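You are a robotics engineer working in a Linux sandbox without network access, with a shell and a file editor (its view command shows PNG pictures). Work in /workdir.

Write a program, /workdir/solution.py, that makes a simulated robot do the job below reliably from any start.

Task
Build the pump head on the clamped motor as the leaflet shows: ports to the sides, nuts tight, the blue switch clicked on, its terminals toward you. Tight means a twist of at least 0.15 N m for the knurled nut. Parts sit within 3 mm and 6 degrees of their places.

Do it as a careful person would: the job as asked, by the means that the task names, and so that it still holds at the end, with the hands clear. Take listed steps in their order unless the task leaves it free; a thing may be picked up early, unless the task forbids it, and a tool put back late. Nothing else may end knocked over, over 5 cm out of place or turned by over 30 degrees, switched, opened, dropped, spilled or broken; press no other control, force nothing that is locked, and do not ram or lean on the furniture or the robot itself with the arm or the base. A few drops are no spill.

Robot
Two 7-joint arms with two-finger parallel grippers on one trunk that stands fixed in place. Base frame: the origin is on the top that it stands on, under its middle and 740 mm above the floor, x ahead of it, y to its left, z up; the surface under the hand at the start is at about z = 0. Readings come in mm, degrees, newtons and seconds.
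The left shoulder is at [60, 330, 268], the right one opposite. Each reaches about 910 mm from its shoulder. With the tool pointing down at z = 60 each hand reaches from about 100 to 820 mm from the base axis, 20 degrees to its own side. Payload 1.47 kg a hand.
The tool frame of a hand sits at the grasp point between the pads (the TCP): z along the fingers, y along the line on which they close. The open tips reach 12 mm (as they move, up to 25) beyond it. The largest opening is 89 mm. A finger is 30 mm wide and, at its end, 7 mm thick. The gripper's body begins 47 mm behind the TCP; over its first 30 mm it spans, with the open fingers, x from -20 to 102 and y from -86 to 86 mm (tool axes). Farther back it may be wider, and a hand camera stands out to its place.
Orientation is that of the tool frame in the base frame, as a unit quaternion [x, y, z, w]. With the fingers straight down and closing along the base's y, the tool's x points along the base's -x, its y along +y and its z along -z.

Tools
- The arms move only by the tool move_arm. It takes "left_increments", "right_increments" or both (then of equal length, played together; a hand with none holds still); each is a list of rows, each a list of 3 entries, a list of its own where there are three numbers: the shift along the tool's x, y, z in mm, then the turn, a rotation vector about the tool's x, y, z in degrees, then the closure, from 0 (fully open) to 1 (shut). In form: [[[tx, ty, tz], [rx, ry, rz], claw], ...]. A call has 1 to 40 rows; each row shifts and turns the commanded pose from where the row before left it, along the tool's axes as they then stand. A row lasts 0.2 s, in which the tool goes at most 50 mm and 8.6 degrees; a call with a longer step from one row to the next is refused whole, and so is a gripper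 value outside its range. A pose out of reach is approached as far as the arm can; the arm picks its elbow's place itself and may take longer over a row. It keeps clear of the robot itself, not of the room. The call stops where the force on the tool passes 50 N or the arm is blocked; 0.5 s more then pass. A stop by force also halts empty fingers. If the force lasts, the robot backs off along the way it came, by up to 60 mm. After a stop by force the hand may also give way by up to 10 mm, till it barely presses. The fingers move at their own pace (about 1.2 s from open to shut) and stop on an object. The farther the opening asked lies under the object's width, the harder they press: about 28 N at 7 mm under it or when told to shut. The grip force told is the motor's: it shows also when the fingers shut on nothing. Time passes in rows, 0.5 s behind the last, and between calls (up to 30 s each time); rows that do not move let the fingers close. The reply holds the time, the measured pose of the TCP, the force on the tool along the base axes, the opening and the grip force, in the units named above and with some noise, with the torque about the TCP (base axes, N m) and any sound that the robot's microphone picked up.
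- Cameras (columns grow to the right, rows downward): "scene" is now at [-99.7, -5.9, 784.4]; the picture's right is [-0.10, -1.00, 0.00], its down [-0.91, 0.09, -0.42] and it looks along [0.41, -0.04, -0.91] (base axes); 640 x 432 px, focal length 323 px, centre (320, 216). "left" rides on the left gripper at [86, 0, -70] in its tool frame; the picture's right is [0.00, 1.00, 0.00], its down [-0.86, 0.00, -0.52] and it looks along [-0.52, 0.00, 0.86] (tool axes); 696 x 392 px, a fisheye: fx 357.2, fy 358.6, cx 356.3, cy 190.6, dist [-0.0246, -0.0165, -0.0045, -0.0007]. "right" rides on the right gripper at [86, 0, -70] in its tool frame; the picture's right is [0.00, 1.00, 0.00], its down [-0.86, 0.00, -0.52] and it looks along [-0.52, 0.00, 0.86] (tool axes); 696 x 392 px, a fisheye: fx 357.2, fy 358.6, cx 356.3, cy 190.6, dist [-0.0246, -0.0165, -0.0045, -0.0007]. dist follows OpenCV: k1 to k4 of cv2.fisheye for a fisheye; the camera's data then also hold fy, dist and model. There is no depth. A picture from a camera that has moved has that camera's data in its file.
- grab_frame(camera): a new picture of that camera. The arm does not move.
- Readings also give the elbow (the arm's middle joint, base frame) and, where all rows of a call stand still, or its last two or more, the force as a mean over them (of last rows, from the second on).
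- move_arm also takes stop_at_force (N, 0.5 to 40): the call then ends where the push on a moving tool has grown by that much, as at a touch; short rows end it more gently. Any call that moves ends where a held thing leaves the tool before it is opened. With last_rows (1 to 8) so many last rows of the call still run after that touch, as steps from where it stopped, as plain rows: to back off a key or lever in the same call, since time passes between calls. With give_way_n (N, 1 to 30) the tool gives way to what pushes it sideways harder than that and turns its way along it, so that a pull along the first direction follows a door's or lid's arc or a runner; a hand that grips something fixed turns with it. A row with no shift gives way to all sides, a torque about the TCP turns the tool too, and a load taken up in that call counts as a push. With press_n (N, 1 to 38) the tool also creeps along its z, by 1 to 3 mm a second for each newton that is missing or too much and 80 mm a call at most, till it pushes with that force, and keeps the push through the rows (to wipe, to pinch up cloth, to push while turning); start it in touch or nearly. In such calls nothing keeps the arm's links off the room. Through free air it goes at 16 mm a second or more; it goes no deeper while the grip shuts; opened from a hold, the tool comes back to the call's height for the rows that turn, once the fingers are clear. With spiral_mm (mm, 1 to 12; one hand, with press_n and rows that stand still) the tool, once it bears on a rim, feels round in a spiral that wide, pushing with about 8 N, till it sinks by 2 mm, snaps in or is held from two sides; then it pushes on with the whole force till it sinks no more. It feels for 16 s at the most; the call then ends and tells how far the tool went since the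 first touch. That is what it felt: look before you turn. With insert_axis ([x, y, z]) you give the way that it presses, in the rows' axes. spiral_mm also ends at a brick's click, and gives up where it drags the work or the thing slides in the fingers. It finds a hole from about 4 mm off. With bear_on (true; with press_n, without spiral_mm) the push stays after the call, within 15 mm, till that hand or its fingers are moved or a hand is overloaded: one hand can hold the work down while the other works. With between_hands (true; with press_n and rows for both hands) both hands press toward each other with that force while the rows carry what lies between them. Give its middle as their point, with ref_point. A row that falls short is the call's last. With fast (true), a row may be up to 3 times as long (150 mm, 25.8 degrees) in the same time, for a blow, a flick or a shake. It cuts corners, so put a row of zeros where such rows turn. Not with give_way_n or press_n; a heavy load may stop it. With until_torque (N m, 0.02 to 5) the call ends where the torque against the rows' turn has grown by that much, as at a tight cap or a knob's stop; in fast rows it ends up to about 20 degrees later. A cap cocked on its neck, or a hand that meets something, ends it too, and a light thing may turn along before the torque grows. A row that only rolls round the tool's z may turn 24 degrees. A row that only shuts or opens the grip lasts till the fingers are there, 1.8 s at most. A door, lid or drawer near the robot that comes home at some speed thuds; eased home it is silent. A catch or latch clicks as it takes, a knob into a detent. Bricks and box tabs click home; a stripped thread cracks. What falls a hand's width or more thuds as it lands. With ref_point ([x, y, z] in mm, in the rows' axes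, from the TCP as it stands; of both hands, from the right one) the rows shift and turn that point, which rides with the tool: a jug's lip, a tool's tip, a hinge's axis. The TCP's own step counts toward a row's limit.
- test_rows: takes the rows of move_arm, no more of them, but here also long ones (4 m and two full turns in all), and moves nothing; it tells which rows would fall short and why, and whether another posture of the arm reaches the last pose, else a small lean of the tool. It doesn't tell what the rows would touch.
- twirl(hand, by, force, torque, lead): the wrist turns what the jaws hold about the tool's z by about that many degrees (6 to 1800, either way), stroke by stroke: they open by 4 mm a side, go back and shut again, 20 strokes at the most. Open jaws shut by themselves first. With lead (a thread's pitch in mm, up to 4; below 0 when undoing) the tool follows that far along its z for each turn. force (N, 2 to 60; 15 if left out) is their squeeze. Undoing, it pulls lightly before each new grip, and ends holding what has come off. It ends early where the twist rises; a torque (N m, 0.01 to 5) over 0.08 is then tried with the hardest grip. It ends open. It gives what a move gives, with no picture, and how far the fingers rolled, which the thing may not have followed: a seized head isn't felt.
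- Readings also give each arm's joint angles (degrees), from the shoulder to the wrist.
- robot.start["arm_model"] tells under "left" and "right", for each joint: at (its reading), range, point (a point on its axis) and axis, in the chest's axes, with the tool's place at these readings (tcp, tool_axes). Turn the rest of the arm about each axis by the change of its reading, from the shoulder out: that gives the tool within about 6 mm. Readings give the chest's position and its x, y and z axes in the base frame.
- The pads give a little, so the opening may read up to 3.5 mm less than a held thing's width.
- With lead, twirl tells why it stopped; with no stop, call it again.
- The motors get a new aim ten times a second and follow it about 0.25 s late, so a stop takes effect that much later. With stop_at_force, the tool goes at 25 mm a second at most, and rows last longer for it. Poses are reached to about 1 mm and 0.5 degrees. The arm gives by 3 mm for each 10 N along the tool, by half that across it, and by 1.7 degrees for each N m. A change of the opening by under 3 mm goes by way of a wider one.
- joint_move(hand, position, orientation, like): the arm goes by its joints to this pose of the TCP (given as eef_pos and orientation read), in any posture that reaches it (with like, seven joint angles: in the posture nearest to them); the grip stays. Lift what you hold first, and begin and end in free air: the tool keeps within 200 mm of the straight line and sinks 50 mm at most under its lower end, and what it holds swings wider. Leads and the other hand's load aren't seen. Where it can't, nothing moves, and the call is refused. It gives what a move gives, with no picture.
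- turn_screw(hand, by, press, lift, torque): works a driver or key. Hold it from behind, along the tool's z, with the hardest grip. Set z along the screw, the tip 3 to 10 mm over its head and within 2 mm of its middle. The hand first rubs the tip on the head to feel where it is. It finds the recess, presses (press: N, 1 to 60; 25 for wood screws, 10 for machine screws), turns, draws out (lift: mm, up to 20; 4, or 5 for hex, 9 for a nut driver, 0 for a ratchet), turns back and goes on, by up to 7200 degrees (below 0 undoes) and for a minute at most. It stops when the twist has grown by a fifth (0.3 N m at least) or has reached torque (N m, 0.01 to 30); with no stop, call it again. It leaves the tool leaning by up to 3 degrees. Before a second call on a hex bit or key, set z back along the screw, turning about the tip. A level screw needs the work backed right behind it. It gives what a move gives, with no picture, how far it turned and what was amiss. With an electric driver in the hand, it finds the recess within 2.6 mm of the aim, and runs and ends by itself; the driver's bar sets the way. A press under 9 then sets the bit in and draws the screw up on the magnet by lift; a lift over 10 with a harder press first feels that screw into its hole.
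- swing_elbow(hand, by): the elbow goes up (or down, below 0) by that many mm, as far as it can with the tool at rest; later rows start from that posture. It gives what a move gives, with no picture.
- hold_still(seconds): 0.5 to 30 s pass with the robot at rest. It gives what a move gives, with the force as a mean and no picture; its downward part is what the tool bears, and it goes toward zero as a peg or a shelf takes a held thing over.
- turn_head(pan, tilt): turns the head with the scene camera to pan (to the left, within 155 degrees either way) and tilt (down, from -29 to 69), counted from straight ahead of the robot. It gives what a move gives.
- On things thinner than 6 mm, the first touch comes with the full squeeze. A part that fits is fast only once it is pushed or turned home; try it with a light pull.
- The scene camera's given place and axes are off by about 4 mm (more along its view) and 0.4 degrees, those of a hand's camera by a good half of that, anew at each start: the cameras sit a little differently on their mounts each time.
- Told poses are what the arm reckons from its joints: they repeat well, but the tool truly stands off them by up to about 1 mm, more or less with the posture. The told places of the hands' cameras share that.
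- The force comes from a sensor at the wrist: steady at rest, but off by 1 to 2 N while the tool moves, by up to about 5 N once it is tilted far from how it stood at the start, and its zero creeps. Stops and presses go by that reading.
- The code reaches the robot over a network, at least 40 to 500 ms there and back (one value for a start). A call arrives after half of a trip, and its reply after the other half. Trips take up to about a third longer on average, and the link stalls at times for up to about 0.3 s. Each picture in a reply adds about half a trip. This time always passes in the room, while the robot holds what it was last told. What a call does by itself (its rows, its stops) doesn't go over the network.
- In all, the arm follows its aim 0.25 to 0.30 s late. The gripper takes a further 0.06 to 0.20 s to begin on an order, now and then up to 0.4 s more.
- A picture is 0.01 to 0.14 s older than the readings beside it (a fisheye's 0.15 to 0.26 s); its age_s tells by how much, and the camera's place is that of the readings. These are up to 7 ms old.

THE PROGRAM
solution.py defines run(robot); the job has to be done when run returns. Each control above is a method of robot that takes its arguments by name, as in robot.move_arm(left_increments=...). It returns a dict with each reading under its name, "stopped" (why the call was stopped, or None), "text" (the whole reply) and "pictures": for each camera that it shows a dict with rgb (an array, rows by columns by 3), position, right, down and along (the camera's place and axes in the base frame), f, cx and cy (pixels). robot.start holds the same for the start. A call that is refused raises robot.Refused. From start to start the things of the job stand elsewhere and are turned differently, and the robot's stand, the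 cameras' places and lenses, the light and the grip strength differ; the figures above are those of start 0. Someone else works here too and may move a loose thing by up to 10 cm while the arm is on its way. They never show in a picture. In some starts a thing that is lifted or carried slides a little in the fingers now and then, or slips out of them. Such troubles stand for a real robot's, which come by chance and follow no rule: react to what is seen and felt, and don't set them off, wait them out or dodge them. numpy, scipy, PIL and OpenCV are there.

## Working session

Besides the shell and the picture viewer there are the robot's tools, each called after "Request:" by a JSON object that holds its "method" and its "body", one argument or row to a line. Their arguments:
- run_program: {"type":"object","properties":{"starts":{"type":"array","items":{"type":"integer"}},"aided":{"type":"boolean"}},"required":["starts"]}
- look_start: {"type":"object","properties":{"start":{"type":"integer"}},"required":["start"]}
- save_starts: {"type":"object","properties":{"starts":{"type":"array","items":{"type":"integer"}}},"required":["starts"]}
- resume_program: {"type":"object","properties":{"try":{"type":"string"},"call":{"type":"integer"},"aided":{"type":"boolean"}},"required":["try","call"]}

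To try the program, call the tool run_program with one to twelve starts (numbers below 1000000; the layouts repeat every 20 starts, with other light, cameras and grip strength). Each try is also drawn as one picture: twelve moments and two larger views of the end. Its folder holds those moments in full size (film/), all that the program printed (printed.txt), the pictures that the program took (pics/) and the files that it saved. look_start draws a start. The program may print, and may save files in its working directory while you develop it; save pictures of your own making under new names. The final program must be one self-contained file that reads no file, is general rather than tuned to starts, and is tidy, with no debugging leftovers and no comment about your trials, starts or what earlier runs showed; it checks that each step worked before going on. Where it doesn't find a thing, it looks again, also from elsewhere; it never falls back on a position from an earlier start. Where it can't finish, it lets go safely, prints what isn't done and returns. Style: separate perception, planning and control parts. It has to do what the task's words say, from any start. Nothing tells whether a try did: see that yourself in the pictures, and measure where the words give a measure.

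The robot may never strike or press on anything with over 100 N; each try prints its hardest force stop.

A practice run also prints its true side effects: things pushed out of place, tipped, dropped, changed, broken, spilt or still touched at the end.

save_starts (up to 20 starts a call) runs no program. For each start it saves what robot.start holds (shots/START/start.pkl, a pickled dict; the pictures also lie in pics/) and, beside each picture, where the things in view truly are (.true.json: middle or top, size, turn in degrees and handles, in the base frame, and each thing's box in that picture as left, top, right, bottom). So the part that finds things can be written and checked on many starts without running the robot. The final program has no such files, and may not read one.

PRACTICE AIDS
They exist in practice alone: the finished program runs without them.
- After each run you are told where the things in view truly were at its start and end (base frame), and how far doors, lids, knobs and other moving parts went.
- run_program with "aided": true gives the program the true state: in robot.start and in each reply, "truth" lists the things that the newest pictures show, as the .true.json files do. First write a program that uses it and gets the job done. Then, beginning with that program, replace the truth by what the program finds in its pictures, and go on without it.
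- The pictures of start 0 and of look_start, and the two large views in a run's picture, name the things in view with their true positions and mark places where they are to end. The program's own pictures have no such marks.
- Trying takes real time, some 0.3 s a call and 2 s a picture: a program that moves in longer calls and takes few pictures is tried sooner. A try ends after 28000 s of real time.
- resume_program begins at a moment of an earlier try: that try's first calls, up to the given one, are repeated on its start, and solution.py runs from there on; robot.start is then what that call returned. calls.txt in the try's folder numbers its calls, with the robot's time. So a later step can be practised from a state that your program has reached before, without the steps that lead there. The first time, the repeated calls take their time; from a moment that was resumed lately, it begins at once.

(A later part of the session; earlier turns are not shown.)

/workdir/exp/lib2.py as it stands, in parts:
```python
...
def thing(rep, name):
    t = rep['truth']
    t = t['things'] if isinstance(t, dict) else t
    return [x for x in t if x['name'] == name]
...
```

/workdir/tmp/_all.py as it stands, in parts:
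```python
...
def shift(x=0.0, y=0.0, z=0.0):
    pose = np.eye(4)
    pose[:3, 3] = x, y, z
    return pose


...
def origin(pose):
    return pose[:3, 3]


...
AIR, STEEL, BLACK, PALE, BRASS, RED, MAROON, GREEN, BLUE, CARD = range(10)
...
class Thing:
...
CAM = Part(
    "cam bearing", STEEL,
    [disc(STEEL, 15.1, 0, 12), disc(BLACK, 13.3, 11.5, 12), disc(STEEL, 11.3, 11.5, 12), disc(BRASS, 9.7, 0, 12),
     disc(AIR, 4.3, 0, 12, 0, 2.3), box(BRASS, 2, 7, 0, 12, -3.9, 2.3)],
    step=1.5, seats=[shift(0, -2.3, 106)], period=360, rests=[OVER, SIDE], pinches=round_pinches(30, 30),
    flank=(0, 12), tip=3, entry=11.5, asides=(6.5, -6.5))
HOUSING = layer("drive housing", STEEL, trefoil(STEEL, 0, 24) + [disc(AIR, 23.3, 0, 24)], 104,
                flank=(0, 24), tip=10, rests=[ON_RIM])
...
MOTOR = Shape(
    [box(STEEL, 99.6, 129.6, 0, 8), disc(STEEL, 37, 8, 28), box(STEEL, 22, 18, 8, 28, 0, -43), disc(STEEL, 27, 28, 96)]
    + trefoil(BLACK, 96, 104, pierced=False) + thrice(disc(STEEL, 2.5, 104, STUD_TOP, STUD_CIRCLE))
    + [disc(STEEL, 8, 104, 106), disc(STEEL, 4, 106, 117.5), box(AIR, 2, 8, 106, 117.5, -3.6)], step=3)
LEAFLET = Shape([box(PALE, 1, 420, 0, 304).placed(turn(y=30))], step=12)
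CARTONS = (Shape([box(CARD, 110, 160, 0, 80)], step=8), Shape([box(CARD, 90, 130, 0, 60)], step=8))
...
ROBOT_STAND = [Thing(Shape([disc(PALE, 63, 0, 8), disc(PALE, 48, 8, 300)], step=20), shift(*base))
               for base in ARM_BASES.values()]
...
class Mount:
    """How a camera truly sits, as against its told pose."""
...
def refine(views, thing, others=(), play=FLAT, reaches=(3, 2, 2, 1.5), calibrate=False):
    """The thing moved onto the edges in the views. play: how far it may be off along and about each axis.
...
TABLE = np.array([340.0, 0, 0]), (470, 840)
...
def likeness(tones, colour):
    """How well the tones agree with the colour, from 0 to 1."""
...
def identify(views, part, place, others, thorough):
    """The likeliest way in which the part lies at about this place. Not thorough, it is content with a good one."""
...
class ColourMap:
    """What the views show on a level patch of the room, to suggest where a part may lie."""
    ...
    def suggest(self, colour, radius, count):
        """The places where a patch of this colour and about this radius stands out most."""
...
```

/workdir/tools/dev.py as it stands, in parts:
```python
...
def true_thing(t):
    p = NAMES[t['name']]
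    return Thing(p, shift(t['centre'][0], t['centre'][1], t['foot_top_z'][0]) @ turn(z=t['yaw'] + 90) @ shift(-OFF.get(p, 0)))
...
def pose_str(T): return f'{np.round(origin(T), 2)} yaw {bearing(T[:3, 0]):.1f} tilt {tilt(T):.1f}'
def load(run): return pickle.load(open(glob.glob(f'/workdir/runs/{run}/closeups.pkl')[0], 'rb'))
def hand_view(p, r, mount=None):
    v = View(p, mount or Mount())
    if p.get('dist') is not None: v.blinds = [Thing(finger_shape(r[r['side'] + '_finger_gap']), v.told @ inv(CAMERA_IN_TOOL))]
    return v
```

```bash
cd /workdir && cat src/c_perception.py src/d_finding.py
```

```text
# ======================================================================================================
# Perception
# ======================================================================================================

WOOD_HUE = np.array([0.23, -0.39])
FLAT = np.array([5, 5, 0, 0, 0, 10])
FREE = np.array([5, 5, 3, 5, 5, 10])
MOUNT_PLAY = np.array([2.5, 2.5, 2.5, 0.3, 0.3, 0.3])


def sample(image, pixels):
    """The image's values at an array of (column, row); zero outside."""
    where = pixels.reshape(-1, pixels.shape[-2], 2).astype(np.float32)
    return cv2.remap(image, where, None, cv2.INTER_LINEAR).reshape(*pixels.shape[:-1], *image.shape[2:])


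class Mount:
    """How a camera truly sits, as against its told pose."""

    def __init__(self):
        self.error = np.eye(4)


class View:
    """One picture with its camera. blinds: things that ride along and hide some of it."""

    def __init__(self, picture, mount, blinds=()):
        self.rgb, self.mount, self.blinds = picture["rgb"], mount, list(blinds)
        self.told = shift(*picture["position"])
        axes = np.column_stack([picture["right"], picture["down"], picture["along"]])
        self.told[:3, :3] = Rotation.from_matrix(axes).as_matrix()
        self.focal = np.array([picture["f"], picture.get("fy", picture["f"])])
        self.centre = np.array([picture["cx"], picture["cy"]])
        self.fisheye = picture.get("dist")

    @property
    def pose(self):
        return self.told @ self.mount.error

    @property
    def eye(self):
        return origin(self.pose)

    def project(self, points):
        local = (points - self.eye) @ self.pose[:3, :3]
        if self.fisheye is None:
            return local[..., :2] / np.maximum(local[..., 2:], 1) * self.focal + self.centre
        aside = norm(local[..., :2], axis=-1) + 1e-9
        angle = np.minimum(np.arctan2(aside, local[..., 2]), 1.3)
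        bent = angle * np.polyval([*self.fisheye[::-1], 1], angle ** 2)
        return local[..., :2] * (bent / aside)[..., None] * self.focal + self.centre

    def frames(self, points):
        pixels = self.project(points)
        inside = ((pixels > 3) & (pixels < np.array(self.rgb.shape[1::-1]) - 4)).all(-1)
        return inside & (norm(pixels - self.centre, axis=-1) < 345)

    def shows(self, points, things):
        """Which of the points are in the picture and not hidden by the things."""
        seen = self.frames(points)
        for thing in [*things, *self.blinds]:
            seen[seen] = thing.first_hit(self.eye, points[seen]) == AIR
        return seen

    @cached_property
    def smooth(self):
        return cv2.GaussianBlur(self.rgb.astype(np.float32), (0, 0), 0.7)

    @cached_property
    def slopes(self):
        return [cv2.Scharr(self.smooth, cv2.CV_32F, *order, scale=1 / 32) for order in ((1, 0), (0, 1))]

    @cached_property
    def grain(self):
        """The slope that noise and the wood's figure make."""
        return float(np.median(np.sqrt(sum((slope ** 2).sum(-1) for slope in self.slopes)))) + 0.2

    @cached_property
    def edge_field(self):
        """Per pixel the doubled direction of the slope, of length 1 on a clear edge and 0 on plain ground."""
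        x, y = self.slopes
        xx, yy, xy = (x * x).sum(-1), (y * y).sum(-1), (x * y).sum(-1)
        return np.dstack([xx - yy, 2 * xy]) / (xx + yy + (3.5 * self.grain) ** 2)[..., None]

    @cached_property
    def tones(self):
        """Per pixel the logarithms of red over green, blue over green and brightness, with the table as the gauge."""
        red, green, blue = np.log(self.smooth + 6).transpose(2, 0, 1)
        tones = np.dstack([red - green, blue - green, np.log(self.smooth.max(-1) + 6)])
        warmth = red - blue
        low, high = np.percentile(warmth, [65, 92])
        wood = np.median(tones[(warmth >= low) & (warmth <= high)], axis=0)
        return (tones - wood + [*WOOD_HUE, 0]).astype(np.float32)


def outline(view, thing, others=()):
    """The thing's edge points that the view shows, with the edges' normals in the picture."""
    points, tangents, outward, side = thing.shape.edges
    facing = (normalised(transform(inv(thing.pose), view.eye) - points) * outward).sum(1)
    keep = np.where(side, abs(facing) < 0.07 * norm(np.cross(
        normalised(transform(inv(thing.pose), view.eye) - points), tangents), axis=1), facing > -0.7)
    keep[keep] = view.shows(transform(thing.pose, points[keep] + 0.3 * outward[keep]), [thing, *others])
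    points, ahead = (transform(thing.pose, points[keep] + d * tangents[keep]) for d in (0, 0.1))
    along = normalised(view.project(ahead) - view.project(points))
    return points, along[:, ::-1] * [1, -1]


def nearest_edges(view, pixels, normals, reach):
    """For each pixel the offset along its normal to the nearest clear edge, and how clear that is (0 to 1)."""
    steps = span(reach + 0.5, 0.5)
    lines = pixels[:, None] + steps[:, None] * normals[:, None]
    x, y = (sample(slope, lines) for slope in view.slopes)
    nx, ny = normals.T[..., None, None]
    across, along = norm(x * nx + y * ny, axis=-1), norm(x * ny - y * nx, axis=-1)
    before, here, after = across[:, :-2], across[:, 1:-1], across[:, 2:]
    clear = here ** 2 / (here ** 2 + (2.5 * view.grain) ** 2)
    clear *= (here > before) & (here >= after) & (here > 1.5 * along[:, 1:-1])
    best = np.arange(len(pixels)), (clear * np.exp(-(steps[1:-1] / reach) ** 2)).argmax(1)
    offsets = steps[1:-1][best[1]]
    for _ in range(2):
        beside = pixels[:, None] + (offsets[:, None] + [-1, 0, 1])[..., None] * normals[:, None]
        x, y = (sample(slope, beside) for slope in view.slopes)
        a, b, c = norm(x * nx + y * ny, axis=-1).T
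        offsets = offsets + np.clip((c - a) / np.maximum(2 * (2 * b - a - c), 1e-6), -0.4, 0.4)
    return offsets, clear[best]


def edge_equations(view, thing, others, reach):
    """Weighted linear equations in a small move of the thing and in one of the camera on its mount."""
    points, normals = outline(view, thing, others)
    if not len(points):
        return np.zeros((0, 12)), np.zeros(0)
    pixels = view.project(points)
    offsets, clear = nearest_edges(view, pixels, normals, reach)
    gain = np.column_stack([((view.project(points + 0.01 * axis) - pixels) * normals).sum(1) / 0.01
                            for axis in np.eye(3)])
    axes = view.pose[:3, :3]
    rows = np.hstack([gain, np.radians(np.cross(points - thing.middle, gain)),
                      -gain @ axes, -np.radians(np.cross(points - view.eye, gain)) @ axes])
    weights = clear / np.sqrt(1 + (3 * offsets / reach) ** 2)
    return rows * weights[:, None], offsets * weights


def refine(views, thing, others=(), play=FLAT, reaches=(3, 2, 2, 1.5), calibrate=False):
    """The thing moved onto the edges in the views. play: how far it may be off along and about each axis.

    With calibrate, the mount that the views share is corrected as well.
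    """
    play = np.r_[play, MOUNT_PLAY * calibrate]
    total = np.zeros(12)
    for reach in reaches:
        rows, offsets = map(np.concatenate, zip(*(edge_equations(view, thing, others, reach) for view in views)))
        rows = rows * play
        step = np.linalg.solve(rows.T @ rows + np.eye(12), rows.T @ offsets - total)
        total += step
        step = step * play
        middle = thing.middle
        thing = Thing(thing.shape, shift(*(middle + step[:3])) @ turn(*step[3:6]) @ shift(*-middle) @ thing.pose)
        views[0].mount.error = views[0].mount.error @ shift(*step[6:9]) @ turn(*step[9:])
    return thing


def edge_support(views, thing, others=()):
    """The share of the thing's edges in sight that the pictures bear out."""
    found, count = 0.0, 6
    for view in views:
        points, normals = outline(view, thing, others)
        if len(points):
            offsets, clear = nearest_edges(view, view.project(points), normals, 2)
            found += (clear * np.exp(-(offsets / 1.3) ** 2)).sum()
            count += len(points)
    return found / count


def sweep(views, thing, others, reach, step, turns):
    """Slides and turns the thing about on its level; gives it where most of its edges meet edges in the views."""
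    slides = grid(span(reach, step), span(reach, step), [0])
    best, middle = (-np.inf, thing), thing.middle
    for angle in turns:
        pose = shift(*middle) @ turn(z=angle) @ shift(*-middle) @ thing.pose
        score, count = np.zeros(len(slides)), 6
        for view in views:
            points, normals = outline(view, Thing(thing.shape, pose), others)
            if len(points):
                x, y = normals.T
                field = sample(view.edge_field, view.project(points + slides[:, None]))
                score += field[..., 0] @ (x * x - y * y) + field[..., 1] @ (2 * x * y)
                count += len(points)
        if score.max() / count > best[0]:
            best = score.max() / count, Thing(thing.shape, shift(*slides[score.argmax()]) @ pose)
    return best[1]


TABLE = np.array([340.0, 0, 0]), (470, 840)


def ramp(values, none, full):
    return np.clip((values - none) / (full - none), 0, 1)


def likeness(tones, colour):
    """How well the tones agree with the colour, from 0 to 1."""
    red, blue, light = np.moveaxis(tones, -1, 0)
    if colour in (RED, MAROON):
        return ramp(red, 0.42, 0.6)
    if colour == GREEN:
        return ramp(red, 0.1, -0.1) * ramp(red + blue, -0.22, -0.4)
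    if colour == BLUE:
        return ramp(blue - red, 0.15, 0.35) * ramp(blue, 0, 0.15)
    if colour == BRASS:
        return np.maximum(ramp(blue, -0.42, -0.52), ramp(light, 0.15, 0.35) * ramp(blue, -0.25, -0.35)) * ramp(
            abs(red - 0.28), 0.25, 0.15)
    grey = ramp(blue, -0.34, -0.24) * ramp(blue, 0.2, 0.1) * ramp(red, 0.24, 0.16)
    if colour == PALE:
        return ramp(blue, -0.5, -0.35) * ramp(blue, 0.1, 0) * ramp(red, 0.19, 0.13) * ramp(light, -0.5, -0.1)
    if colour == BLACK:
        return np.maximum(grey * ramp(light, 0, -0.5), ramp(light, -0.7, -1.1))
    return grey


def colour_support(views, thing, others):
    """How well the thing's colours are borne out, less what of its main colour lies just outside of it."""
    radius, expected, tones = thing.shape.radius, [], []
    for view in views:
        ahead = normalised(thing.middle - view.eye)
        across = normalised(np.cross(ahead, view.pose[:3, 1]))
        offsets = grid(*[span(1.15 * radius, radius / 11)] * 2)
        points = thing.middle + offsets[norm(offsets, axis=1) < 1.2 * radius] @ [across, np.cross(ahead, across)]
        points = points[view.shows(points - radius * normalised(points - view.eye), others)]
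        if len(points):
            expected.append(thing.first_hit(view.eye, points + radius * normalised(points - view.eye)))
            tones.append(sample(view.tones, view.project(points)))
    if not expected or not np.concatenate(expected).any():
        return 0.0
    expected, tones = np.concatenate(expected), np.concatenate(tones)
    colours, counts = np.unique(expected[expected != AIR], return_counts=True)
    inside = np.average([likeness(tones[expected == colour], colour).mean() for colour in colours], weights=counts ** 0.5)
    outside = likeness(tones[expected == AIR], colours[counts.argmax()]).sum() / max(1, (expected == AIR).sum())
    return inside - 0.7 * outside


@dataclass(eq=False)
class Sighting:
    thing: Thing
    edges: float
    colours: float

    @property
    def score(self):
        return self.edges + 0.4 * self.colours

    @property
    def sure(self):
        return self.edges > 0.36 and self.colours > 0.2 and self.score > 0.6


def judge(views, thing, others):
    return Sighting(thing, edge_support(views, thing, others), colour_support(views, thing, others))


def best_views(views, point, radius, others, count):
    """The views that show the most of the surroundings of a point, and from nearest."""
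    points = point + grid(*[span(0.7 * radius, radius)] * 2, [0])
    worth = [view.shows(points, others).mean() ** 2 / norm(view.eye - point) for view in views]
    return [views[i] for i in np.argsort(worth)[::-1][:count] if worth[i] > 0.4 * max(worth)]


def resting(shape, rest, place):
    """The shape with its middle over the place and its lowest point at the place's height."""
    thing = Thing(shape, rest)
    return Thing(shape, shift(*(place - [*thing.middle[:2], thing.hull[:, 2].min()])) @ rest)


def identify(views, part, place, others, thorough):
    """The likeliest way in which the part lies at about this place. Not thorough, it is content with a good one."""
    views = best_views(views, place + part.middle, part.radius, others, 2)
    if not views:
        return None
    pixel = norm(views[0].eye - place) / views[0].focal[0]
    best = None
    for rest in part.rests:
        period = part.period if abs(rest[2, 2]) > 0.99 else 360
        turns = np.arange(0, period, np.clip(250 / part.radius, 6, 15)) if period else [0]
        thing = sweep(views, resting(part, rest, place), others, 6 + part.radius / 6, max(1, 1.5 * pixel), turns)
        sighting = judge(views, refine(views, thing, others), others)
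        best = sighting if best is None or sighting.score > best.score + 0.01 else best
        if best.score > 0.85 and not thorough:
            break
    return best


class ColourMap:
    """What the views show on a level patch of the room, to suggest where a part may lie."""
    CELL = 3.0

    def __init__(self, views, centre, reach, others):
        xs, ys = (np.arange(-half, half, self.CELL) for half in reach)
        self.size, self.places = (len(xs), len(ys)), centre + grid(xs, ys, [0])
        points = self.places + [0, 0, 12]
        self.layers = []
        for view in views:
            cells = np.flatnonzero(view.shows(points, others))
            pixels = view.project(points).reshape(*self.size, 2)
            sharpness = (view.focal[0] / norm(points[cells] - view.eye, axis=1)) ** 4
            self.layers.append((cells, sample(view.tones, pixels).reshape(-1, 3)[cells], sharpness))

    def suggest(self, colour, radius, count):
        """The places where a patch of this colour and about this radius stands out most."""
        found, weight = np.zeros(len(self.places)), np.full(len(self.places), 1e-3)
        for cells, tones, sharpness in self.layers:
            found[cells] += sharpness * likeness(tones, colour)
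            weight[cells] += sharpness
        found = (found / weight).reshape(self.size).astype(np.float32)
        width = 0.4 * radius / self.CELL
        lump = cv2.GaussianBlur(found, (0, 0), width) - cv2.GaussianBlur(found, (0, 0), 2.5 * width)
        peaks = np.flatnonzero((lump == cv2.dilate(lump, np.ones((int(3 * width) | 1,) * 2))) & (lump > 0.04))
        return self.places[peaks[np.argsort(-lump.flat[peaks])[:count]]]


def spot(views, wanted, centre, reach, others):
    """Sightings of the wanted parts (part: number) that lie on the level of the centre, within reach of it."""
    colour_map = ColourMap(views, centre, reach, others)
    sightings = [identify(views, part, place, others, thorough=False) for part, number in wanted.items()
                 for place in colour_map.suggest(part.colour, part.radius, number + 4)]
    kept = []
    for sighting in sorted(filter(None, sightings), key=lambda s: -s.score - s.thing.shape.radius / 200):
        thing = sighting.thing
        apart = all(norm(thing.middle - s.thing.middle) > 0.8 * max(thing.shape.radius, s.thing.shape.radius)
                    for s in kept)
        if sighting.score > 0.5 and apart and sum(s.thing.shape is thing.shape for s in kept) < wanted[thing.shape]:
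            kept.append(sighting)
    return kept


def find_fixture(views, shape, places, reach, others):
    """A large thing that stands on the table near one of the places, about square to the robot; or None."""
    best, support = None, 0.25
    for place in places:
        near = best_views(views, place + shape.middle / 2, shape.radius, others, 4)
        if near:
            thing = sweep(near, Thing(shape, shift(*place)), others, reach, 4, span(18, 500 / shape.radius))
            thing = refine(near, thing, others, reaches=(6, 4, 3, 2))
            if edge_support(near, thing, others) > support:
                best, support = thing, edge_support(near, thing, others)
    return best


def find_motor(views):
    places = ColourMap(views, *TABLE, ROBOT_STAND).suggest(STEEL, 90, 6)
    return find_fixture(views, MOTOR, places, 56, ROBOT_STAND)


def find_furnishings(views, motor):
    """The leaflet and the cartons, which are not to be touched. They stand somewhere beyond the motor."""
    others = [motor, *ROBOT_STAND]
    found = [find_fixture(views, LEAFLET, [transform(motor.pose, [210, 0, 0])], 160, others)]
    for shape, side in zip(CARTONS, (1, -1)):
        found.append(find_fixture(views, shape, [transform(motor.pose, [390, 480 * side, 0])], 80, others))
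    return found
```

```bash
cd /workdir && cat tools/dev.py tools/t_fix.py tools/t_spot.py; cat exp/lib2.py; ls runs tmp
```

```text
import glob, pickle, time, sys, os
_src = ''.join(open(f).read() for f in sorted(glob.glob('/workdir/src/[a-z]_*.py')))
open('/workdir/tmp/_all.py', 'w').write(_src)
exec(compile(_src, '/workdir/tmp/_all.py', 'exec'))
np.set_printoptions(suppress=True, precision=2, linewidth=170)
NAMES = {'cam bearing': CAM, 'drive housing': HOUSING, 'pump diaphragm': DIAPHRAGM, 'valve plate': PLATE, 'check valve': VALVE, 'head cover': COVER, 'knurled nut': NUT, 'pressure switch': SWITCH}
OFF = {HOUSING: 7.75, DIAPHRAGM: 7.75, PLATE: 7.75, COVER: 7.75, SWITCH: -4.5}
def true_thing(t):
    p = NAMES[t['name']]
    return Thing(p, shift(t['centre'][0], t['centre'][1], t['foot_top_z'][0]) @ turn(z=t['yaw'] + 90) @ shift(-OFF.get(p, 0)))
def overlay(v, things, S=300, pad=12, others=(), text='', gamma=1.0, dots=True):
    things = things if isinstance(things, list) else [things]
    uv = v.project(things[0].hull); lo = uv.min(0) - pad; hi = uv.max(0) + pad; c = (lo + hi) / 2; k = S / (hi - lo).max()
    A = np.array([[k, 0, S / 2 - k * c[0]], [0, k, S / 2 - k * c[1]]]); im = cv2.warpAffine(np.ascontiguousarray(v.rgb[..., ::-1]), A, (S, S), flags=cv2.INTER_CUBIC)
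    im = (255 * (im / 255.) ** gamma).astype(np.uint8)
    for t in things if dots else []:
        for p in v.project(outline(v, t, others)[0]) @ A[:, :2].T + A[:, 2]: cv2.circle(im, (int(p[0] * 16), int(p[1] * 16)), 12, (255, 255, 0), -1, cv2.LINE_AA, 4)
    cv2.putText(im, text, (2, 13), 0, .45, (0, 255, 255))
    return im
def sheet(ims, cols, fn='/workdir/tmp/a.png'):
    ims = list(ims)
    while len(ims) % cols: ims.append(0 * ims[0])
    cv2.imwrite(fn, np.vstack([np.hstack(ims[i:i + cols]) for i in range(0, len(ims), cols)]))
def pose_str(T): return f'{np.round(origin(T), 2)} yaw {bearing(T[:3, 0]):.1f} tilt {tilt(T):.1f}'
def load(run): return pickle.load(open(glob.glob(f'/workdir/runs/{run}/closeups.pkl')[0], 'rb'))
def hand_view(p, r, mount=None):
    v = View(p, mount or Mount())
    if p.get('dist') is not None: v.blinds = [Thing(finger_shape(r[r['side'] + '_finger_gap']), v.told @ inv(CAMERA_IN_TOOL))]
    return v
import sys; sys.path.insert(0,'/workdir/tools')
from dev import *
res={}
for f in sorted(glob.glob('runs/01[45]_*/closeups.pkl')):
    o=pickle.load(open(f,'rb')); V=[hand_view(p,r) for t,p,r in o[:9]]; t0=time.time()
    M=find_motor(V); t1=time.time()
    L,*C=find_furnishings(V,M)
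    print(f[14:17],pose_str(M.pose),round(edge_support(V,M),2),'|',pose_str(L.pose),round(edge_support(V[:1],L),2),[(t['centre'][:2],t['yaw']+90) for t in o[0][2]['truth'] if t['name']=='leaflet'],[c and origin(c.pose).round() for c in C],round(t1-t0),round(time.time()-t1),flush=True)
    res[f]=M.pose,L.pose,[c and c.pose for c in C]
pickle.dump(res,open('tmp/fix.pkl','wb'))
import sys; sys.path.insert(0,'/workdir/tools')
from dev import *
import collections
from multiprocessing import Pool
res=pickle.load(open('tmp/fix.pkl','rb'))
def one(a):
    f,tag=a; o=pickle.load(open(f,'rb')); mt={'left':Mount(),'right':Mount()}
    V=[hand_view(p,r,mt[r['side']]) for t,p,r in o if t==tag]
    if not V: return '',[],[]
    M,L,C=res[f]; M=Thing(MOTOR,M); M=Thing(MOTOR,shift(*(np.round(origin(M.pose)/50)*50)))
    for k in mt: refine([v for v in V if v.mount is mt[k]],M,play=[.5,.5,0,0,0,.2],reaches=(6,4,3,2,2),calibrate=True)
    others=[M,Thing(LEAFLET,L),*ROBOT_STAND]+[Thing(s,c) for s,c in zip(CARTONS,C) if c is not None]
    truth={}
    for t,p,r in o:
        if t==tag:
            for x in r['truth']:
                if x['name'] in NAMES: truth[x['name'],round(x['centre'][0]/12),round(x['centre'][1]/12)]=x
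    t0=time.time(); S=spot(V,{p:len(p.seats) for p in LEAFLET_ORDER},*TABLE,others); out=f'{f[14:17]} {tag} {time.time()-t0:.0f}s'; st=[]; ims=[]
    for x in truth.values():
        m=[s for s in S if s.thing.shape is NAMES[x['name']] and norm(s.thing.middle[:2]-x['centre'][:2])<14]
        if not m: out+=f"\n   MISSED {x['name']} {x['centre']} {x['tilt']}"; T=true_thing(x); v=(best_views(V,T.middle,10,others,1) or V)[0]; ims.append(overlay(v,T,S=160,dots=False,text='miss')); continue
        s=m[0]; S.remove(s); P=s.thing.shape; e=dy=0
        if x['tilt']==0: T=true_thing(x); e=norm(T.middle-s.thing.middle); dy=wrap(bearing(s.thing.pose[:3,0])-x['yaw']-90,P.period) if P.period else 0
        bad=abs(tilt(s.thing.pose)-x['tilt'])>30 or e>3 or abs(dy)>(25 if P is CAM else 4)
        if bad: out+=f"\n   OFF {x['name']} {x['centre']} tilt {x['tilt']}/{tilt(s.thing.pose):.0f} e {e:.1f} dy {dy:.0f} {s.edges:.2f} {s.colours:.2f}"; ims.append(overlay(best_views(V,s.thing.middle,10,others,1)[0],s.thing,S=160,pad=5,text='off'))
        else: st.append((P.name,s.edges,s.colours,s.score))
    for s in S: out+=f'\n   FALSE {s.thing.shape.name} {s.thing.middle.round()} {s.edges:.2f} {s.colours:.2f}'; ims.append(overlay(best_views(V,s.thing.middle,10,others,1)[0],s.thing,S=160,text='false'))
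    return out,st,ims
if __name__=='__main__':
    A=collections.defaultdict(list); I=[]
    for out,st,ims in Pool(2).imap(one,[(f,t) for f in res for t in sys.argv[1:]]):
        if out: print(out,flush=True)
        I+=ims
        for n,*x in st: A[n].append(x)
    for n in A: print(n,*np.percentile(A[n],[0,20,50],axis=0).T)
    if I: sheet(I[:24],8)
import numpy as np, cv2, pickle, json, time
from scipy.spatial.transform import Rotation
def turn(v): return Rotation.from_rotvec(v, degrees=True).as_matrix()
def rotvec(R): return Rotation.from_matrix(R).as_rotvec(degrees=True)
def rot_z(a): return turn([0, 0, a])
def rot_y(a): return turn([0, a, 0])
def wrap(a, period=360): return (a + period / 2) % period - period / 2
def unit(a): return rot_z(a)[:, 0]
def angle_of(v): return np.degrees(np.arctan2(v[1], v[0]))
FLIP = np.diag([1., -1, -1])
def hand_rotation(heading, lean=0): return rot_z(heading) @ rot_y(-lean) @ FLIP
def swing_heading(R):
    z = R[:, 2]; axis = np.cross([0, 0, -1], z); s = np.linalg.norm(axis)
    swing = axis / max(s, 1e-9) * np.degrees(np.arctan2(s, -z[2]))
    return swing, angle_of((turn(-swing) @ R)[:, 0])
def reach(g): return 25.2 - 55 + np.sqrt(55 ** 2 - ((g - 18) / 2) ** 2)
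def cl(g): return float(np.clip(1 - g / 88.7, 0, 1))
CAMP = np.array([86., 0, -70]); CAMA = np.array([-0.5175, 0, 0.8556])
OUT = []
def extra(rep):
    std = ('clock', 'chest', 'head pan')
    return [l for l in rep['text'].split('\n') if not l.startswith(std) and not l.startswith(('left_', 'right_')) and 'joints allow' not in l]
def thing(rep, name):
    t = rep['truth']
    t = t['things'] if isinstance(t, dict) else t
    return [x for x in t if x['name'] == name]
class Arm:
    def __init__(s, robot, side):
        s.r = robot; s.side = side; s.sign = 1 if side == 'left' else -1; s.base = np.array([60., 330 * s.sign, 0]); s.claw = 0.0; s.last = robot.start; s.sync(robot.start)
    def sync(s, rep):
        s.last = rep; s.p = np.array(rep[s.side + '_eef_pos'], float); s.R = Rotation.from_quat(rep[s.side + '_orientation']).as_matrix()
    def polar(s, p, R):
        d = p - s.base; b = angle_of(d); sw, h = swing_heading(R)
        return np.r_[np.hypot(*d[:2]), b, p[2], wrap(h - b), sw]
    def unpolar(s, c):
        return s.base + c[0] * unit(c[1]) + [0, 0, c[2]], turn(c[4:]) @ hand_rotation(c[1] + c[3])
    def arc(s, p, R, claw=None):
        a, b = s.polar(s.p, s.R), s.polar(np.array(p, float), R); d = b - a
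        n = int(np.ceil(max(np.linalg.norm([d[0], d[2], np.radians(d[1]) * max(a[0], b[0])]) / 46, (abs(d[1] + d[3]) + np.linalg.norm(d[4:])) / 8.2, 1)))
        rows = []
        for k in range(1, n + 1): rows += s.rows(*s.unpolar(a + d * k / n), claw=claw, n=1)
        return s.send(rows)
    def rows(s, p, R=None, claw=None, step=45, astep=8, n=None):
        R = s.R if R is None else R
        claw = s.claw if claw is None else claw
        p = np.array(p, float)
        rv = rotvec(s.R.T @ R)
        n = n or int(max(1, np.ceil(np.linalg.norm(p - s.p) / step), np.ceil(np.linalg.norm(rv) / astep)))
        out = []; Rk = s.R; d = (p - s.p) / n; dR = turn(rv / n)
        for k in range(n):
            out.append([(Rk.T @ d).tolist(), (rv / n).tolist(), float(claw)]); Rk = Rk @ dR
        s.p = p; s.R = R; s.claw = claw
        return out
    def send(s, rows, **kw):
        for i in range(0, len(rows), 40):
            rep = s.r.move_arm(**{s.side + '_increments': rows[i:i + 40]}, **kw)
            s.last = rep
            if rep['stopped'] or 'out of reach' in rep['text']:
                print('STOPPED', extra(rep)); s.sync(rep); break
        return rep
    def go(s, p, R=None, claw=None, step=45, astep=8, n=None, **kw):
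        return s.send(s.rows(p, R, claw, step, astep, n), **kw)
    def st(s, tag='', rep=None):
        r = rep or s.last; k = s.side + '_'
        Rm = Rotation.from_quat(r[k + 'orientation']).as_matrix()
        print(tag, 't', r['clock'], 'real', round(time.time() - T0), 'pos', r[k + 'eef_pos'], 'err', np.round(np.array(r[k + 'eef_pos']) - s.p, 1), np.round(rotvec(Rm @ s.R.T), 2), 'F', r[k + 'contact_force'], 'gap', r[k + 'finger_gap'], 'g', r[k + 'grasp_force'], 'q', r[k + 'joint angles'])
    def home(s, b=20):
        b *= s.sign
        p = s.base + 290 * unit(b) + [0, 0, 320]
        rep = s.r.joint_move(hand=s.side, position=p.tolist(), orientation=Rotation.from_matrix(hand_rotation(b)).as_quat().tolist(), like=[-s.sign * b, -30, 0, 125, 0, 85, 0])
        s.sync(rep); s.st('home'); print(extra(rep))
    def shot(a, tag, cam=None):
        rep = a.r.grab_frame(camera=cam or a.side)
        OUT.append((tag, rep['pictures'][cam or a.side], dict({k: v for k, v in a.last.items() if k not in ('pictures', 'truth')}, truth=rep.get('truth'), side=a.side)))
        return rep
T0 = time.time()
runs:
002_start3
003_start3
004_start3
005_start3
006_start3
007_start3
008_start3
009_start3
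010_start3
011_start3
012_start3
013_start3
014_start100
014_start101
014_start102
014_start103
014_start104
014_start105
015_start106
015_start108
015_start109
015_start117
015_start118
015_start119
015_start123
015_start125
016_start118

tmp:
_all.py
a.png
cal3L.pkl
cal3Ln.pkl
cal3R.pkl
f1.py
f2.py
f3.py
fix.pkl
leaf.png
m0.png
m12.png
m16.png
m4.png
m8.png
w.py
```

```bash
cd /workdir && cat exp/lib1.py exp/e5.py exp/e8.py exp/e9.py exp/e11.py
```

```text
def reach(g): return 25.2 - 55 + np.sqrt(55 ** 2 - ((g - 18) / 2) ** 2)
def cl(g): return float(np.clip(1 - g / 88.7, 0, 1))
OUT = []
def extra(rep):
    std = ('clock', 'chest', 'head pan')
    return [l for l in rep['text'].split('\n') if not l.startswith(std) and not l.startswith(('left_', 'right_')) and 'joints allow' not in l]
def shot(a, tag):
    a.go(a.p, n=1)
    rep = a.r.grab_frame(camera=a.side)
    OUT.append((tag, rep['pictures'][a.side], dict({k: v for k, v in a.last.items() if k not in ('pictures', 'truth')}, truth=rep.get('truth'), side=a.side)))
    pickle.dump(OUT, open('closeups.pkl', 'wb'))
    return rep
def tr(rep, name): print('   TRUTH', [(t['centre'], t['yaw'], t['tilt'], t['foot_top_z']) for t in thing(rep, name)])
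def pick(a, name, xy, yaw, width, tipz, off, opening=None, zc=260):
    R = Rz(yaw) @ DOWN; p = np.array([xy[0], xy[1], tipz + reach(width - 1)]) - R[:, 0] * off
    a.go(np.append(a.p[:2], max(a.p[2], zc)))
    a.go(np.append(p[:2], zc), R, claw=cl(opening or width + 16))
    a.go(p + [0, 0, 45]); shot(a, name + ' pre')
    a.go(p, step=15); a.st('at ' + name)
    a.go(p, claw=1, n=1); a.go(p, n=2); a.st('gripped'); shot(a, name + ' grip')
    a.go(p + [0, 0, 40], step=20); tr(shot(a, name + ' held'), name)
    a.go(np.append(p[:2], zc)); a.st('up')
    return p[2]
def hover(a, name, xy, z, yaw, h, off):
    R = Rz(yaw) @ DOWN; p = np.array([xy[0], xy[1], z + h]) - R[:, 0] * off
    a.go(np.append(p[:2], a.p[2]), R)
    a.go(p, step=15); tr(shot(a, name + ' hover'), name); a.st('hover')
def lower(a, z, h, f=5):
    rep = a.go(np.append(a.p[:2], z + h), step=3, stop_at_force=f); a.st('lowered')
    b = rep[a.side + '_eef_pos'][2] - h; print('   bottom at', round(b, 1), extra(rep)); return b
def spiral(a, h, n=12, mm=3):
    rep = a.go(a.p, n=10, press_n=n, spiral_mm=mm); a.st('spiral'); a.sync(rep)
    b = rep[a.side + '_eef_pos'][2] - h; print('   bottom at', round(b, 1), extra(rep)); return b
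def release(a, name, g):
    rep = a.go(a.p, claw=cl(g), n=1); print(extra(rep)); a.go(a.p, n=1); a.st('released')
    a.go(np.append(a.p[:2], 235), step=20); tr(shot(a, name + ' done'), name)
def run(robot):
    L = Arm(robot, 'left'); Rr = Arm(robot, 'right')
    M = np.array([300.24, -49.64])
    Rr.go([330, -400, 380])
    R = Rz(170) @ Ry(-20) @ DOWN
    g = np.array([185, 308, 5.]) - R[:, 2] * reach(29) + R[:, 0] * -6
    L.go([300, 290, 250], Rz(90) @ DOWN); L.go([300, 290, 200], R, claw=cl(46))
    L.go(g - R[:, 2] * 60); shot(L, 'cam tilt'); L.go(g, step=15); L.st(); L.go(L.p, claw=1, n=1); shot(L, 'cam tilt grip')
    L.go(g + [10, 0, 30]); L.go(g + [115, 42, 30]); L.go(g + [115, 42, -3], step=3, stop_at_force=4); L.st(); L.go(L.p, claw=cl(46), n=1); L.go(L.p + [0, 0, 80])
    tr(shot(L, 'cam moved'), 'cam bearing')
    L.go(L.p + [0, 0, 100], Rz(100) @ DOWN)
    h = pick(L, 'cam bearing', (300, 350), 31, 30, 3, 6.5)
    hover(L, 'cam bearing', M + [0, -2.3], 175, 120, h, 6.5)
    lower(L, 121, h); shot(L, 'cam bearing near')
    if lower(L, 103, h) > 110: spiral(L, h)
    release(L, 'cam bearing', 35)
    for name, xy, yaw, pyaw, tipz, seat in (('drive housing', (267, 83), 21, 30, 10, 104), ('pump diaphragm', (403, 51), -15, 30, 3, 119), ('valve plate', (366.3, 238), 15.2, 30, 3, 131)):
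        h = pick(L, name, np.array(xy) + 7.75 * Rz({'drive housing': 111, 'pump diaphragm': 75, 'valve plate': -74.8}[name])[:2, 0], yaw, 69.5, tipz, 0)
        ear = {'drive housing': 120, 'pump diaphragm': 120, 'valve plate': 0}[name]
        if name == 'valve plate': pyaw = 90
        hover(L, name, M + 7.75 * Rz(ear)[:2, 0], 174, pyaw, h, 0)
        b = lower(L, seat - 2, h)
        if b > seat + 15:
            spiral(L, h); lower(L, seat - 2, h)
        shot(L, name + ' low')
        release(L, name, 78)
    L.go([330, 300, 300], DOWN)
    m = np.array([300, -50, 104.])
    for yaw in (0, -60, -120, -180):
        R = Rz(yaw) @ Ry(31) @ DOWN
        if yaw == 0: Rr.look(m + [0, 0, 60], 220, R)
        Rr.look(m, 165, R); shot(Rr, 'motor')
        R = Rz(yaw) @ DOWN
        Rr.go(m + [0, 0, 100], R); shot(Rr, 'motor')
    Rr.go([300, -100, 280], Rz(-90) @ DOWN)
def run(robot):
    L = Arm(robot, 'left'); Rr = Arm(robot, 'right'); L.claw = 1
    M = np.array([300.24, -49.64]); name = 'valve plate'
    h = 3 + reach(68.5)
    hover(L, name, M + [7.75, 0], 174, 90, h, 0)
    if L.last['left_finger_gap'] < 50: return
    b = lower(L, 129, h)
    if b > 150:
        spiral(L, h); lower(L, 129, h)
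    release(L, name, 78)
    L.go([330, 400, 330], DOWN)
    M = np.array([300.23, -50.62]); name = 'check valve'; a = Rr
    for xy, ang, yaw, off in (((418, -141), 180, 0, -4), ((491, -254), 60, -120, -4), ((538, -364), 300, -60, 4)):
        h = pick(a, name, xy, 0 if ang != 180 else 20, 14, 11.5, off)
        hover(a, name, M + 15 * Rz(ang)[:2, 0], 148, yaw, h, off)
        if a.last['right_finger_gap'] < 10: return
        if lower(a, 133, h) > 139: spiral(a, h)
        release(a, name, 18)
    name = 'head cover'
    h = pick(a, name, np.array([223.55, -221.73]) + 7.75 * Rz(49)[:2, 0], -41, 69.5, 4, 0)
    hover(a, name, M + [7.75, 0], 174, -90.25, h, 0)
    if a.last['right_finger_gap'] < 10: return
    if lower(a, 141, h) > 150:
        spiral(a, h); lower(a, 141, h)
    release(a, name, 78)
def run(robot):
    a = Arm(robot, 'right'); a.claw = cl(78)
    M = np.array([300.23, -50.62]); name = 'knurled nut'
    for xy, ang, yaw, pyaw in (((358, -208), 0, -90, -90), ((200, -53), 120, 0, -60)):
        h = pick(a, name, xy, yaw, 19, 11, 0)
        hover(a, name, M + 35 * Rz(ang)[:2, 0], 174, pyaw, h, 0)
        if a.last['right_finger_gap'] < 10: return
        b = lower(a, 160, h)
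        shot(a, 'nut low')
        if ang: spiral(a, h, 8, 2)
        tr(shot(a, 'nut low'), name)
        for i in range(4):
            rep = robot.twirl(hand='right', by=1800, force=15, torque=0.25, lead=0.8)
            a.last = rep; a.st('twirl'); a.sync(rep); print(extra(rep), rep['stopped'], list(rep.keys())[-8:]); tr(rep, name)
            if rep['stopped']: break
        a.claw = cl(rep['right_finger_gap'])
        release(a, name, 28)
import sys
def run(robot):
    sys.stdout = open('log.txt', 'w', buffering=1)
    try: main(robot)
    finally: pickle.dump(OUT, open('closeups.pkl', 'wb')); print('real', time.time() - T0, 'from', T0)
def survey(arms, tag):
    for a in arms:
        for y, lean in ((430, 31), (430, 0), (140, 0), (140, 31)):
            R = hand_rotation(0, lean); c = np.array([330 if lean == 0 else 350, y * a.sign, 370.])
            a.arc(c - R @ CAMP, R, claw=0); a.go(a.p, n=1); a.shot(tag)
        a.home()
def main(robot):
    L = Arm(robot, 'left'); Rr = Arm(robot, 'right')
    for a in (L, Rr): a.home()
    L.shot('scene', 'scene'); survey((L, Rr), 'survey')
    rep = L.shot('scene', 'scene')
    lf = thing(robot.start, 'leaflet')[0]['centre']
    def clear(a, p): return 200 < np.hypot(*(p - a.base)[:2]) and p[0] > 140 and (p[1] - lf[1]) * a.sign > 170 and (p[0] < lf[0] - 200 or abs(p[1] - lf[1]) > 340)
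    switch(Rr, rep, clear)
    rng = np.random.default_rng(int(lf[0]))
    for a in (L, Rr):
        for t in L.shot('scene', 'scene')['truth']:
            p = np.array(t['centre']); n = t['name']
            if 'leaf' in n or 'carton' in n or not clear(a, p) or t['tilt'] or t['foot_top_z'][0] > 1: continue
            w = 69.5 if t['size'][0] > 60 else t['size'][0]
            hd = t['yaw'] + (90 if 'switch' in n else 0); b = angle_of(p - a.base); hd = b + wrap(hd - b, 180)
            h = (3 if w > 29 and 'switch' not in n else 11) + reach(w - 1)
            a.arc([*p[:2], 280], hand_rotation(hd), claw=cl(w + 16)); a.go([*p[:2], h], step=30); a.go(a.p, claw=1, n=1)
            H = rng.choice([50, 180]); a.go(a.p + [0, 0, H]); a.go(a.p, a.R @ turn([rng.uniform(-10, 10), rng.uniform(0, 25), 0]))
            a.go(a.p + [0, a.sign * 40, 0], claw=cl(w + 15), n=3); a.go(a.p, n=5); a.go([*a.p[:2], 300])
            print('DROP', n, H, p, [(x['centre'], x['tilt']) for x in thing(a.shot('dropped'), n)])
        a.arc(a.base + 290 * unit(20 * a.sign) + [0, 0, 320], hand_rotation(20 * a.sign))
    survey((L, Rr), 'survey2')
def switch(a, rep, clear):
    sw, cv = thing(rep, 'pressure switch'), thing(rep, 'head cover')
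    if not sw or not cv: return
    sw, cv = sw[0], cv[0]
    ps = np.array(sw['centre']) + 14 * unit(sw['yaw'] + 90); pc = np.array(cv['centre']) + (9.5 - 7.75) * unit(cv['yaw'] + 90)
    if not (clear(a, ps) and clear(a, pc)): return
    h = 10 + reach(33)
    for k in (90, 270):
        if abs(wrap(sw['yaw'] + k - angle_of(ps - a.base))) < 160 and abs(wrap(cv['yaw'] + k - angle_of(pc - a.base))) < 160: break
    R = hand_rotation(sw['yaw'] + k)
    a.arc([*ps[:2], 280], R, claw=cl(50)); a.go([*ps[:2], h + 50]); a.go(a.p, n=1); a.shot('sw pre')
    a.go([*ps[:2], h], step=15); a.go(a.p, claw=1, n=1); a.st('SW grip'); a.go(a.p + [0, 0, 200]); a.go(a.p, n=1); a.shot('sw held')
    a.arc([*pc[:2], h + 200], hand_rotation(cv['yaw'] + k)); a.go([*pc[:2], h + 32]); a.go(a.p, n=1); a.shot('sw hover')
    rep = a.go([*pc[:2], h + 8], step=3, stop_at_force=5); print('SW low', a.p[2] - h)
    if a.p[2] - h > 22:
        rep = a.go(a.p, n=10, press_n=10, spiral_mm=3); a.sync(rep); print('SW spiral', a.p[2] - h, extra(rep))
    for f in (12, 20, 30):
        rep = a.go(a.p - [0, 0, 16], step=1.5, stop_at_force=f); print('SW', f, 'bottom', rep['right_eef_pos'][2] - h, [e[:60] for e in extra(rep)])
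        rep = a.shot('sw pushed'); print('SW', [(t['centre'], t['tilt'], t['yaw']) for t in thing(rep, 'pressure switch') + thing(rep, 'head cover')])
    rep = a.go(a.p + [0, 0, 30], step=3); print('SW pull', extra(rep))
    rep = a.shot('sw pulled'); print('SW', [(t['centre'], t['tilt'], t['yaw']) for t in thing(rep, 'pressure switch') + thing(rep, 'head cover')])
    a.go(a.p - [0, 0, 40], step=3, stop_at_force=5); a.go(a.p, claw=cl(50), n=1); a.go([*a.p[:2], 300])
```

View /workdir/start0/pics/000_scene.png

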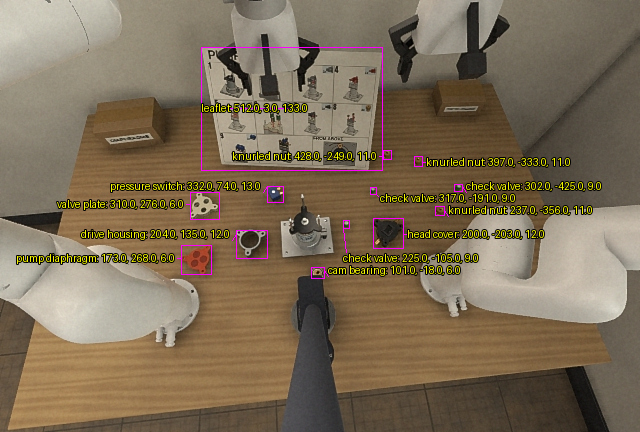

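```bash
cd /workdir && export OMP_NUM_THREADS=1 && cat > tmp/g1.py <<'E'
import sys; sys.path.insert(0,'/workdir/tools')
from dev import *
res=pickle.load(open('tmp/fix.pkl','rb'))
f=list(res)[0]; o=pickle.load(open(f,'rb')); mt={'left':Mount(),'right':Mount()}; tag='survey'
V=[hand_view(p,r,mt[r['side']]) for t,p,r in o if t==tag]
M,L,C=res[f]; M=Thing(MOTOR,M); M=Thing(MOTOR,shift(*(np.round(origin(M.pose)/50)*50)))
for k in mt: refine([v for v in V if v.mount is mt[k]],M,play=[.5,.5,0,0,0,.2],reaches=(6,4,3,2,2),calibrate=True)
others=[M,Thing(LEAFLET,L),*ROBOT_STAND]+[Thing(s,c) for s,c in zip(CARTONS,C) if c is not None]
t0=time.time(); cm=ColourMap(V,*TABLE,others); print('map',time.time()-t0)
print(cm.suggest(STEEL,HOUSING.radius,10)); print(cm.suggest(STEEL,CAM.radius,10))
for x in o[0][2]['truth']:
    if x['name'] in ('cam bearing','drive housing'):
        T=true_thing(x); print(x['name'],T.middle); t0=time.time(); s=identify(V,T.shape,T.middle*[1,1,0],others,False); print(pose_str(s.thing.pose),s.edges,s.colours,time.time()-t0)
ims=[]
for col in (STEEL,BLACK,BRASS):
    found, weight = np.zeros(len(cm.places)), np.full(len(cm.places), 1e-3)
    for cells, tones, sharpness in cm.layers:
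        found[cells] += sharpness * likeness(tones, col); weight[cells] += sharpness
    ims.append(((found/weight).reshape(cm.size)[::-1,::-1]*255).astype(np.uint8))
cv2.imwrite('tmp/a.png',np.vstack(ims))
E
python3 tmp/g1.py
```

```text
map 1.4180102348327637
[[ 191. -210.    0.]
 [ 317.  273.    0.]
 [ 536.  192.    0.]
 [ -31.  339.    0.]
 [ 551. -111.    0.]
 [ -28. -336.    0.]
 [ 458. -183.    0.]
 [ 524. -186.    0.]
 [ 176.   48.    0.]
 [ 230.  -48.    0.]]
[[  59.  387.    0.]
 [  59. -387.    0.]
 [ 218.  165.    0.]
 [  38. -384.    0.]
 [ 599. -648.    0.]
 [ 101. -369.    0.]
 [ 116. -315.    0.]
 [ 209.  114.    0.]
 [ 116. -345.    0.]
 [ 116.  315.    0.]]
cam bearing [101. -18.   6.]
[100.87 -20.15  12.  ] yaw 70.3 tilt 180.0 0.5455102006856367 0.4428785910169908 0.7694392204284668
drive housing [201.1  142.19  12.  ]
[201.34 143.88   0.  ] yaw 51.7 tilt 0.0 0.729309236973502 0.6681409948946841 0.45461606979370117
```

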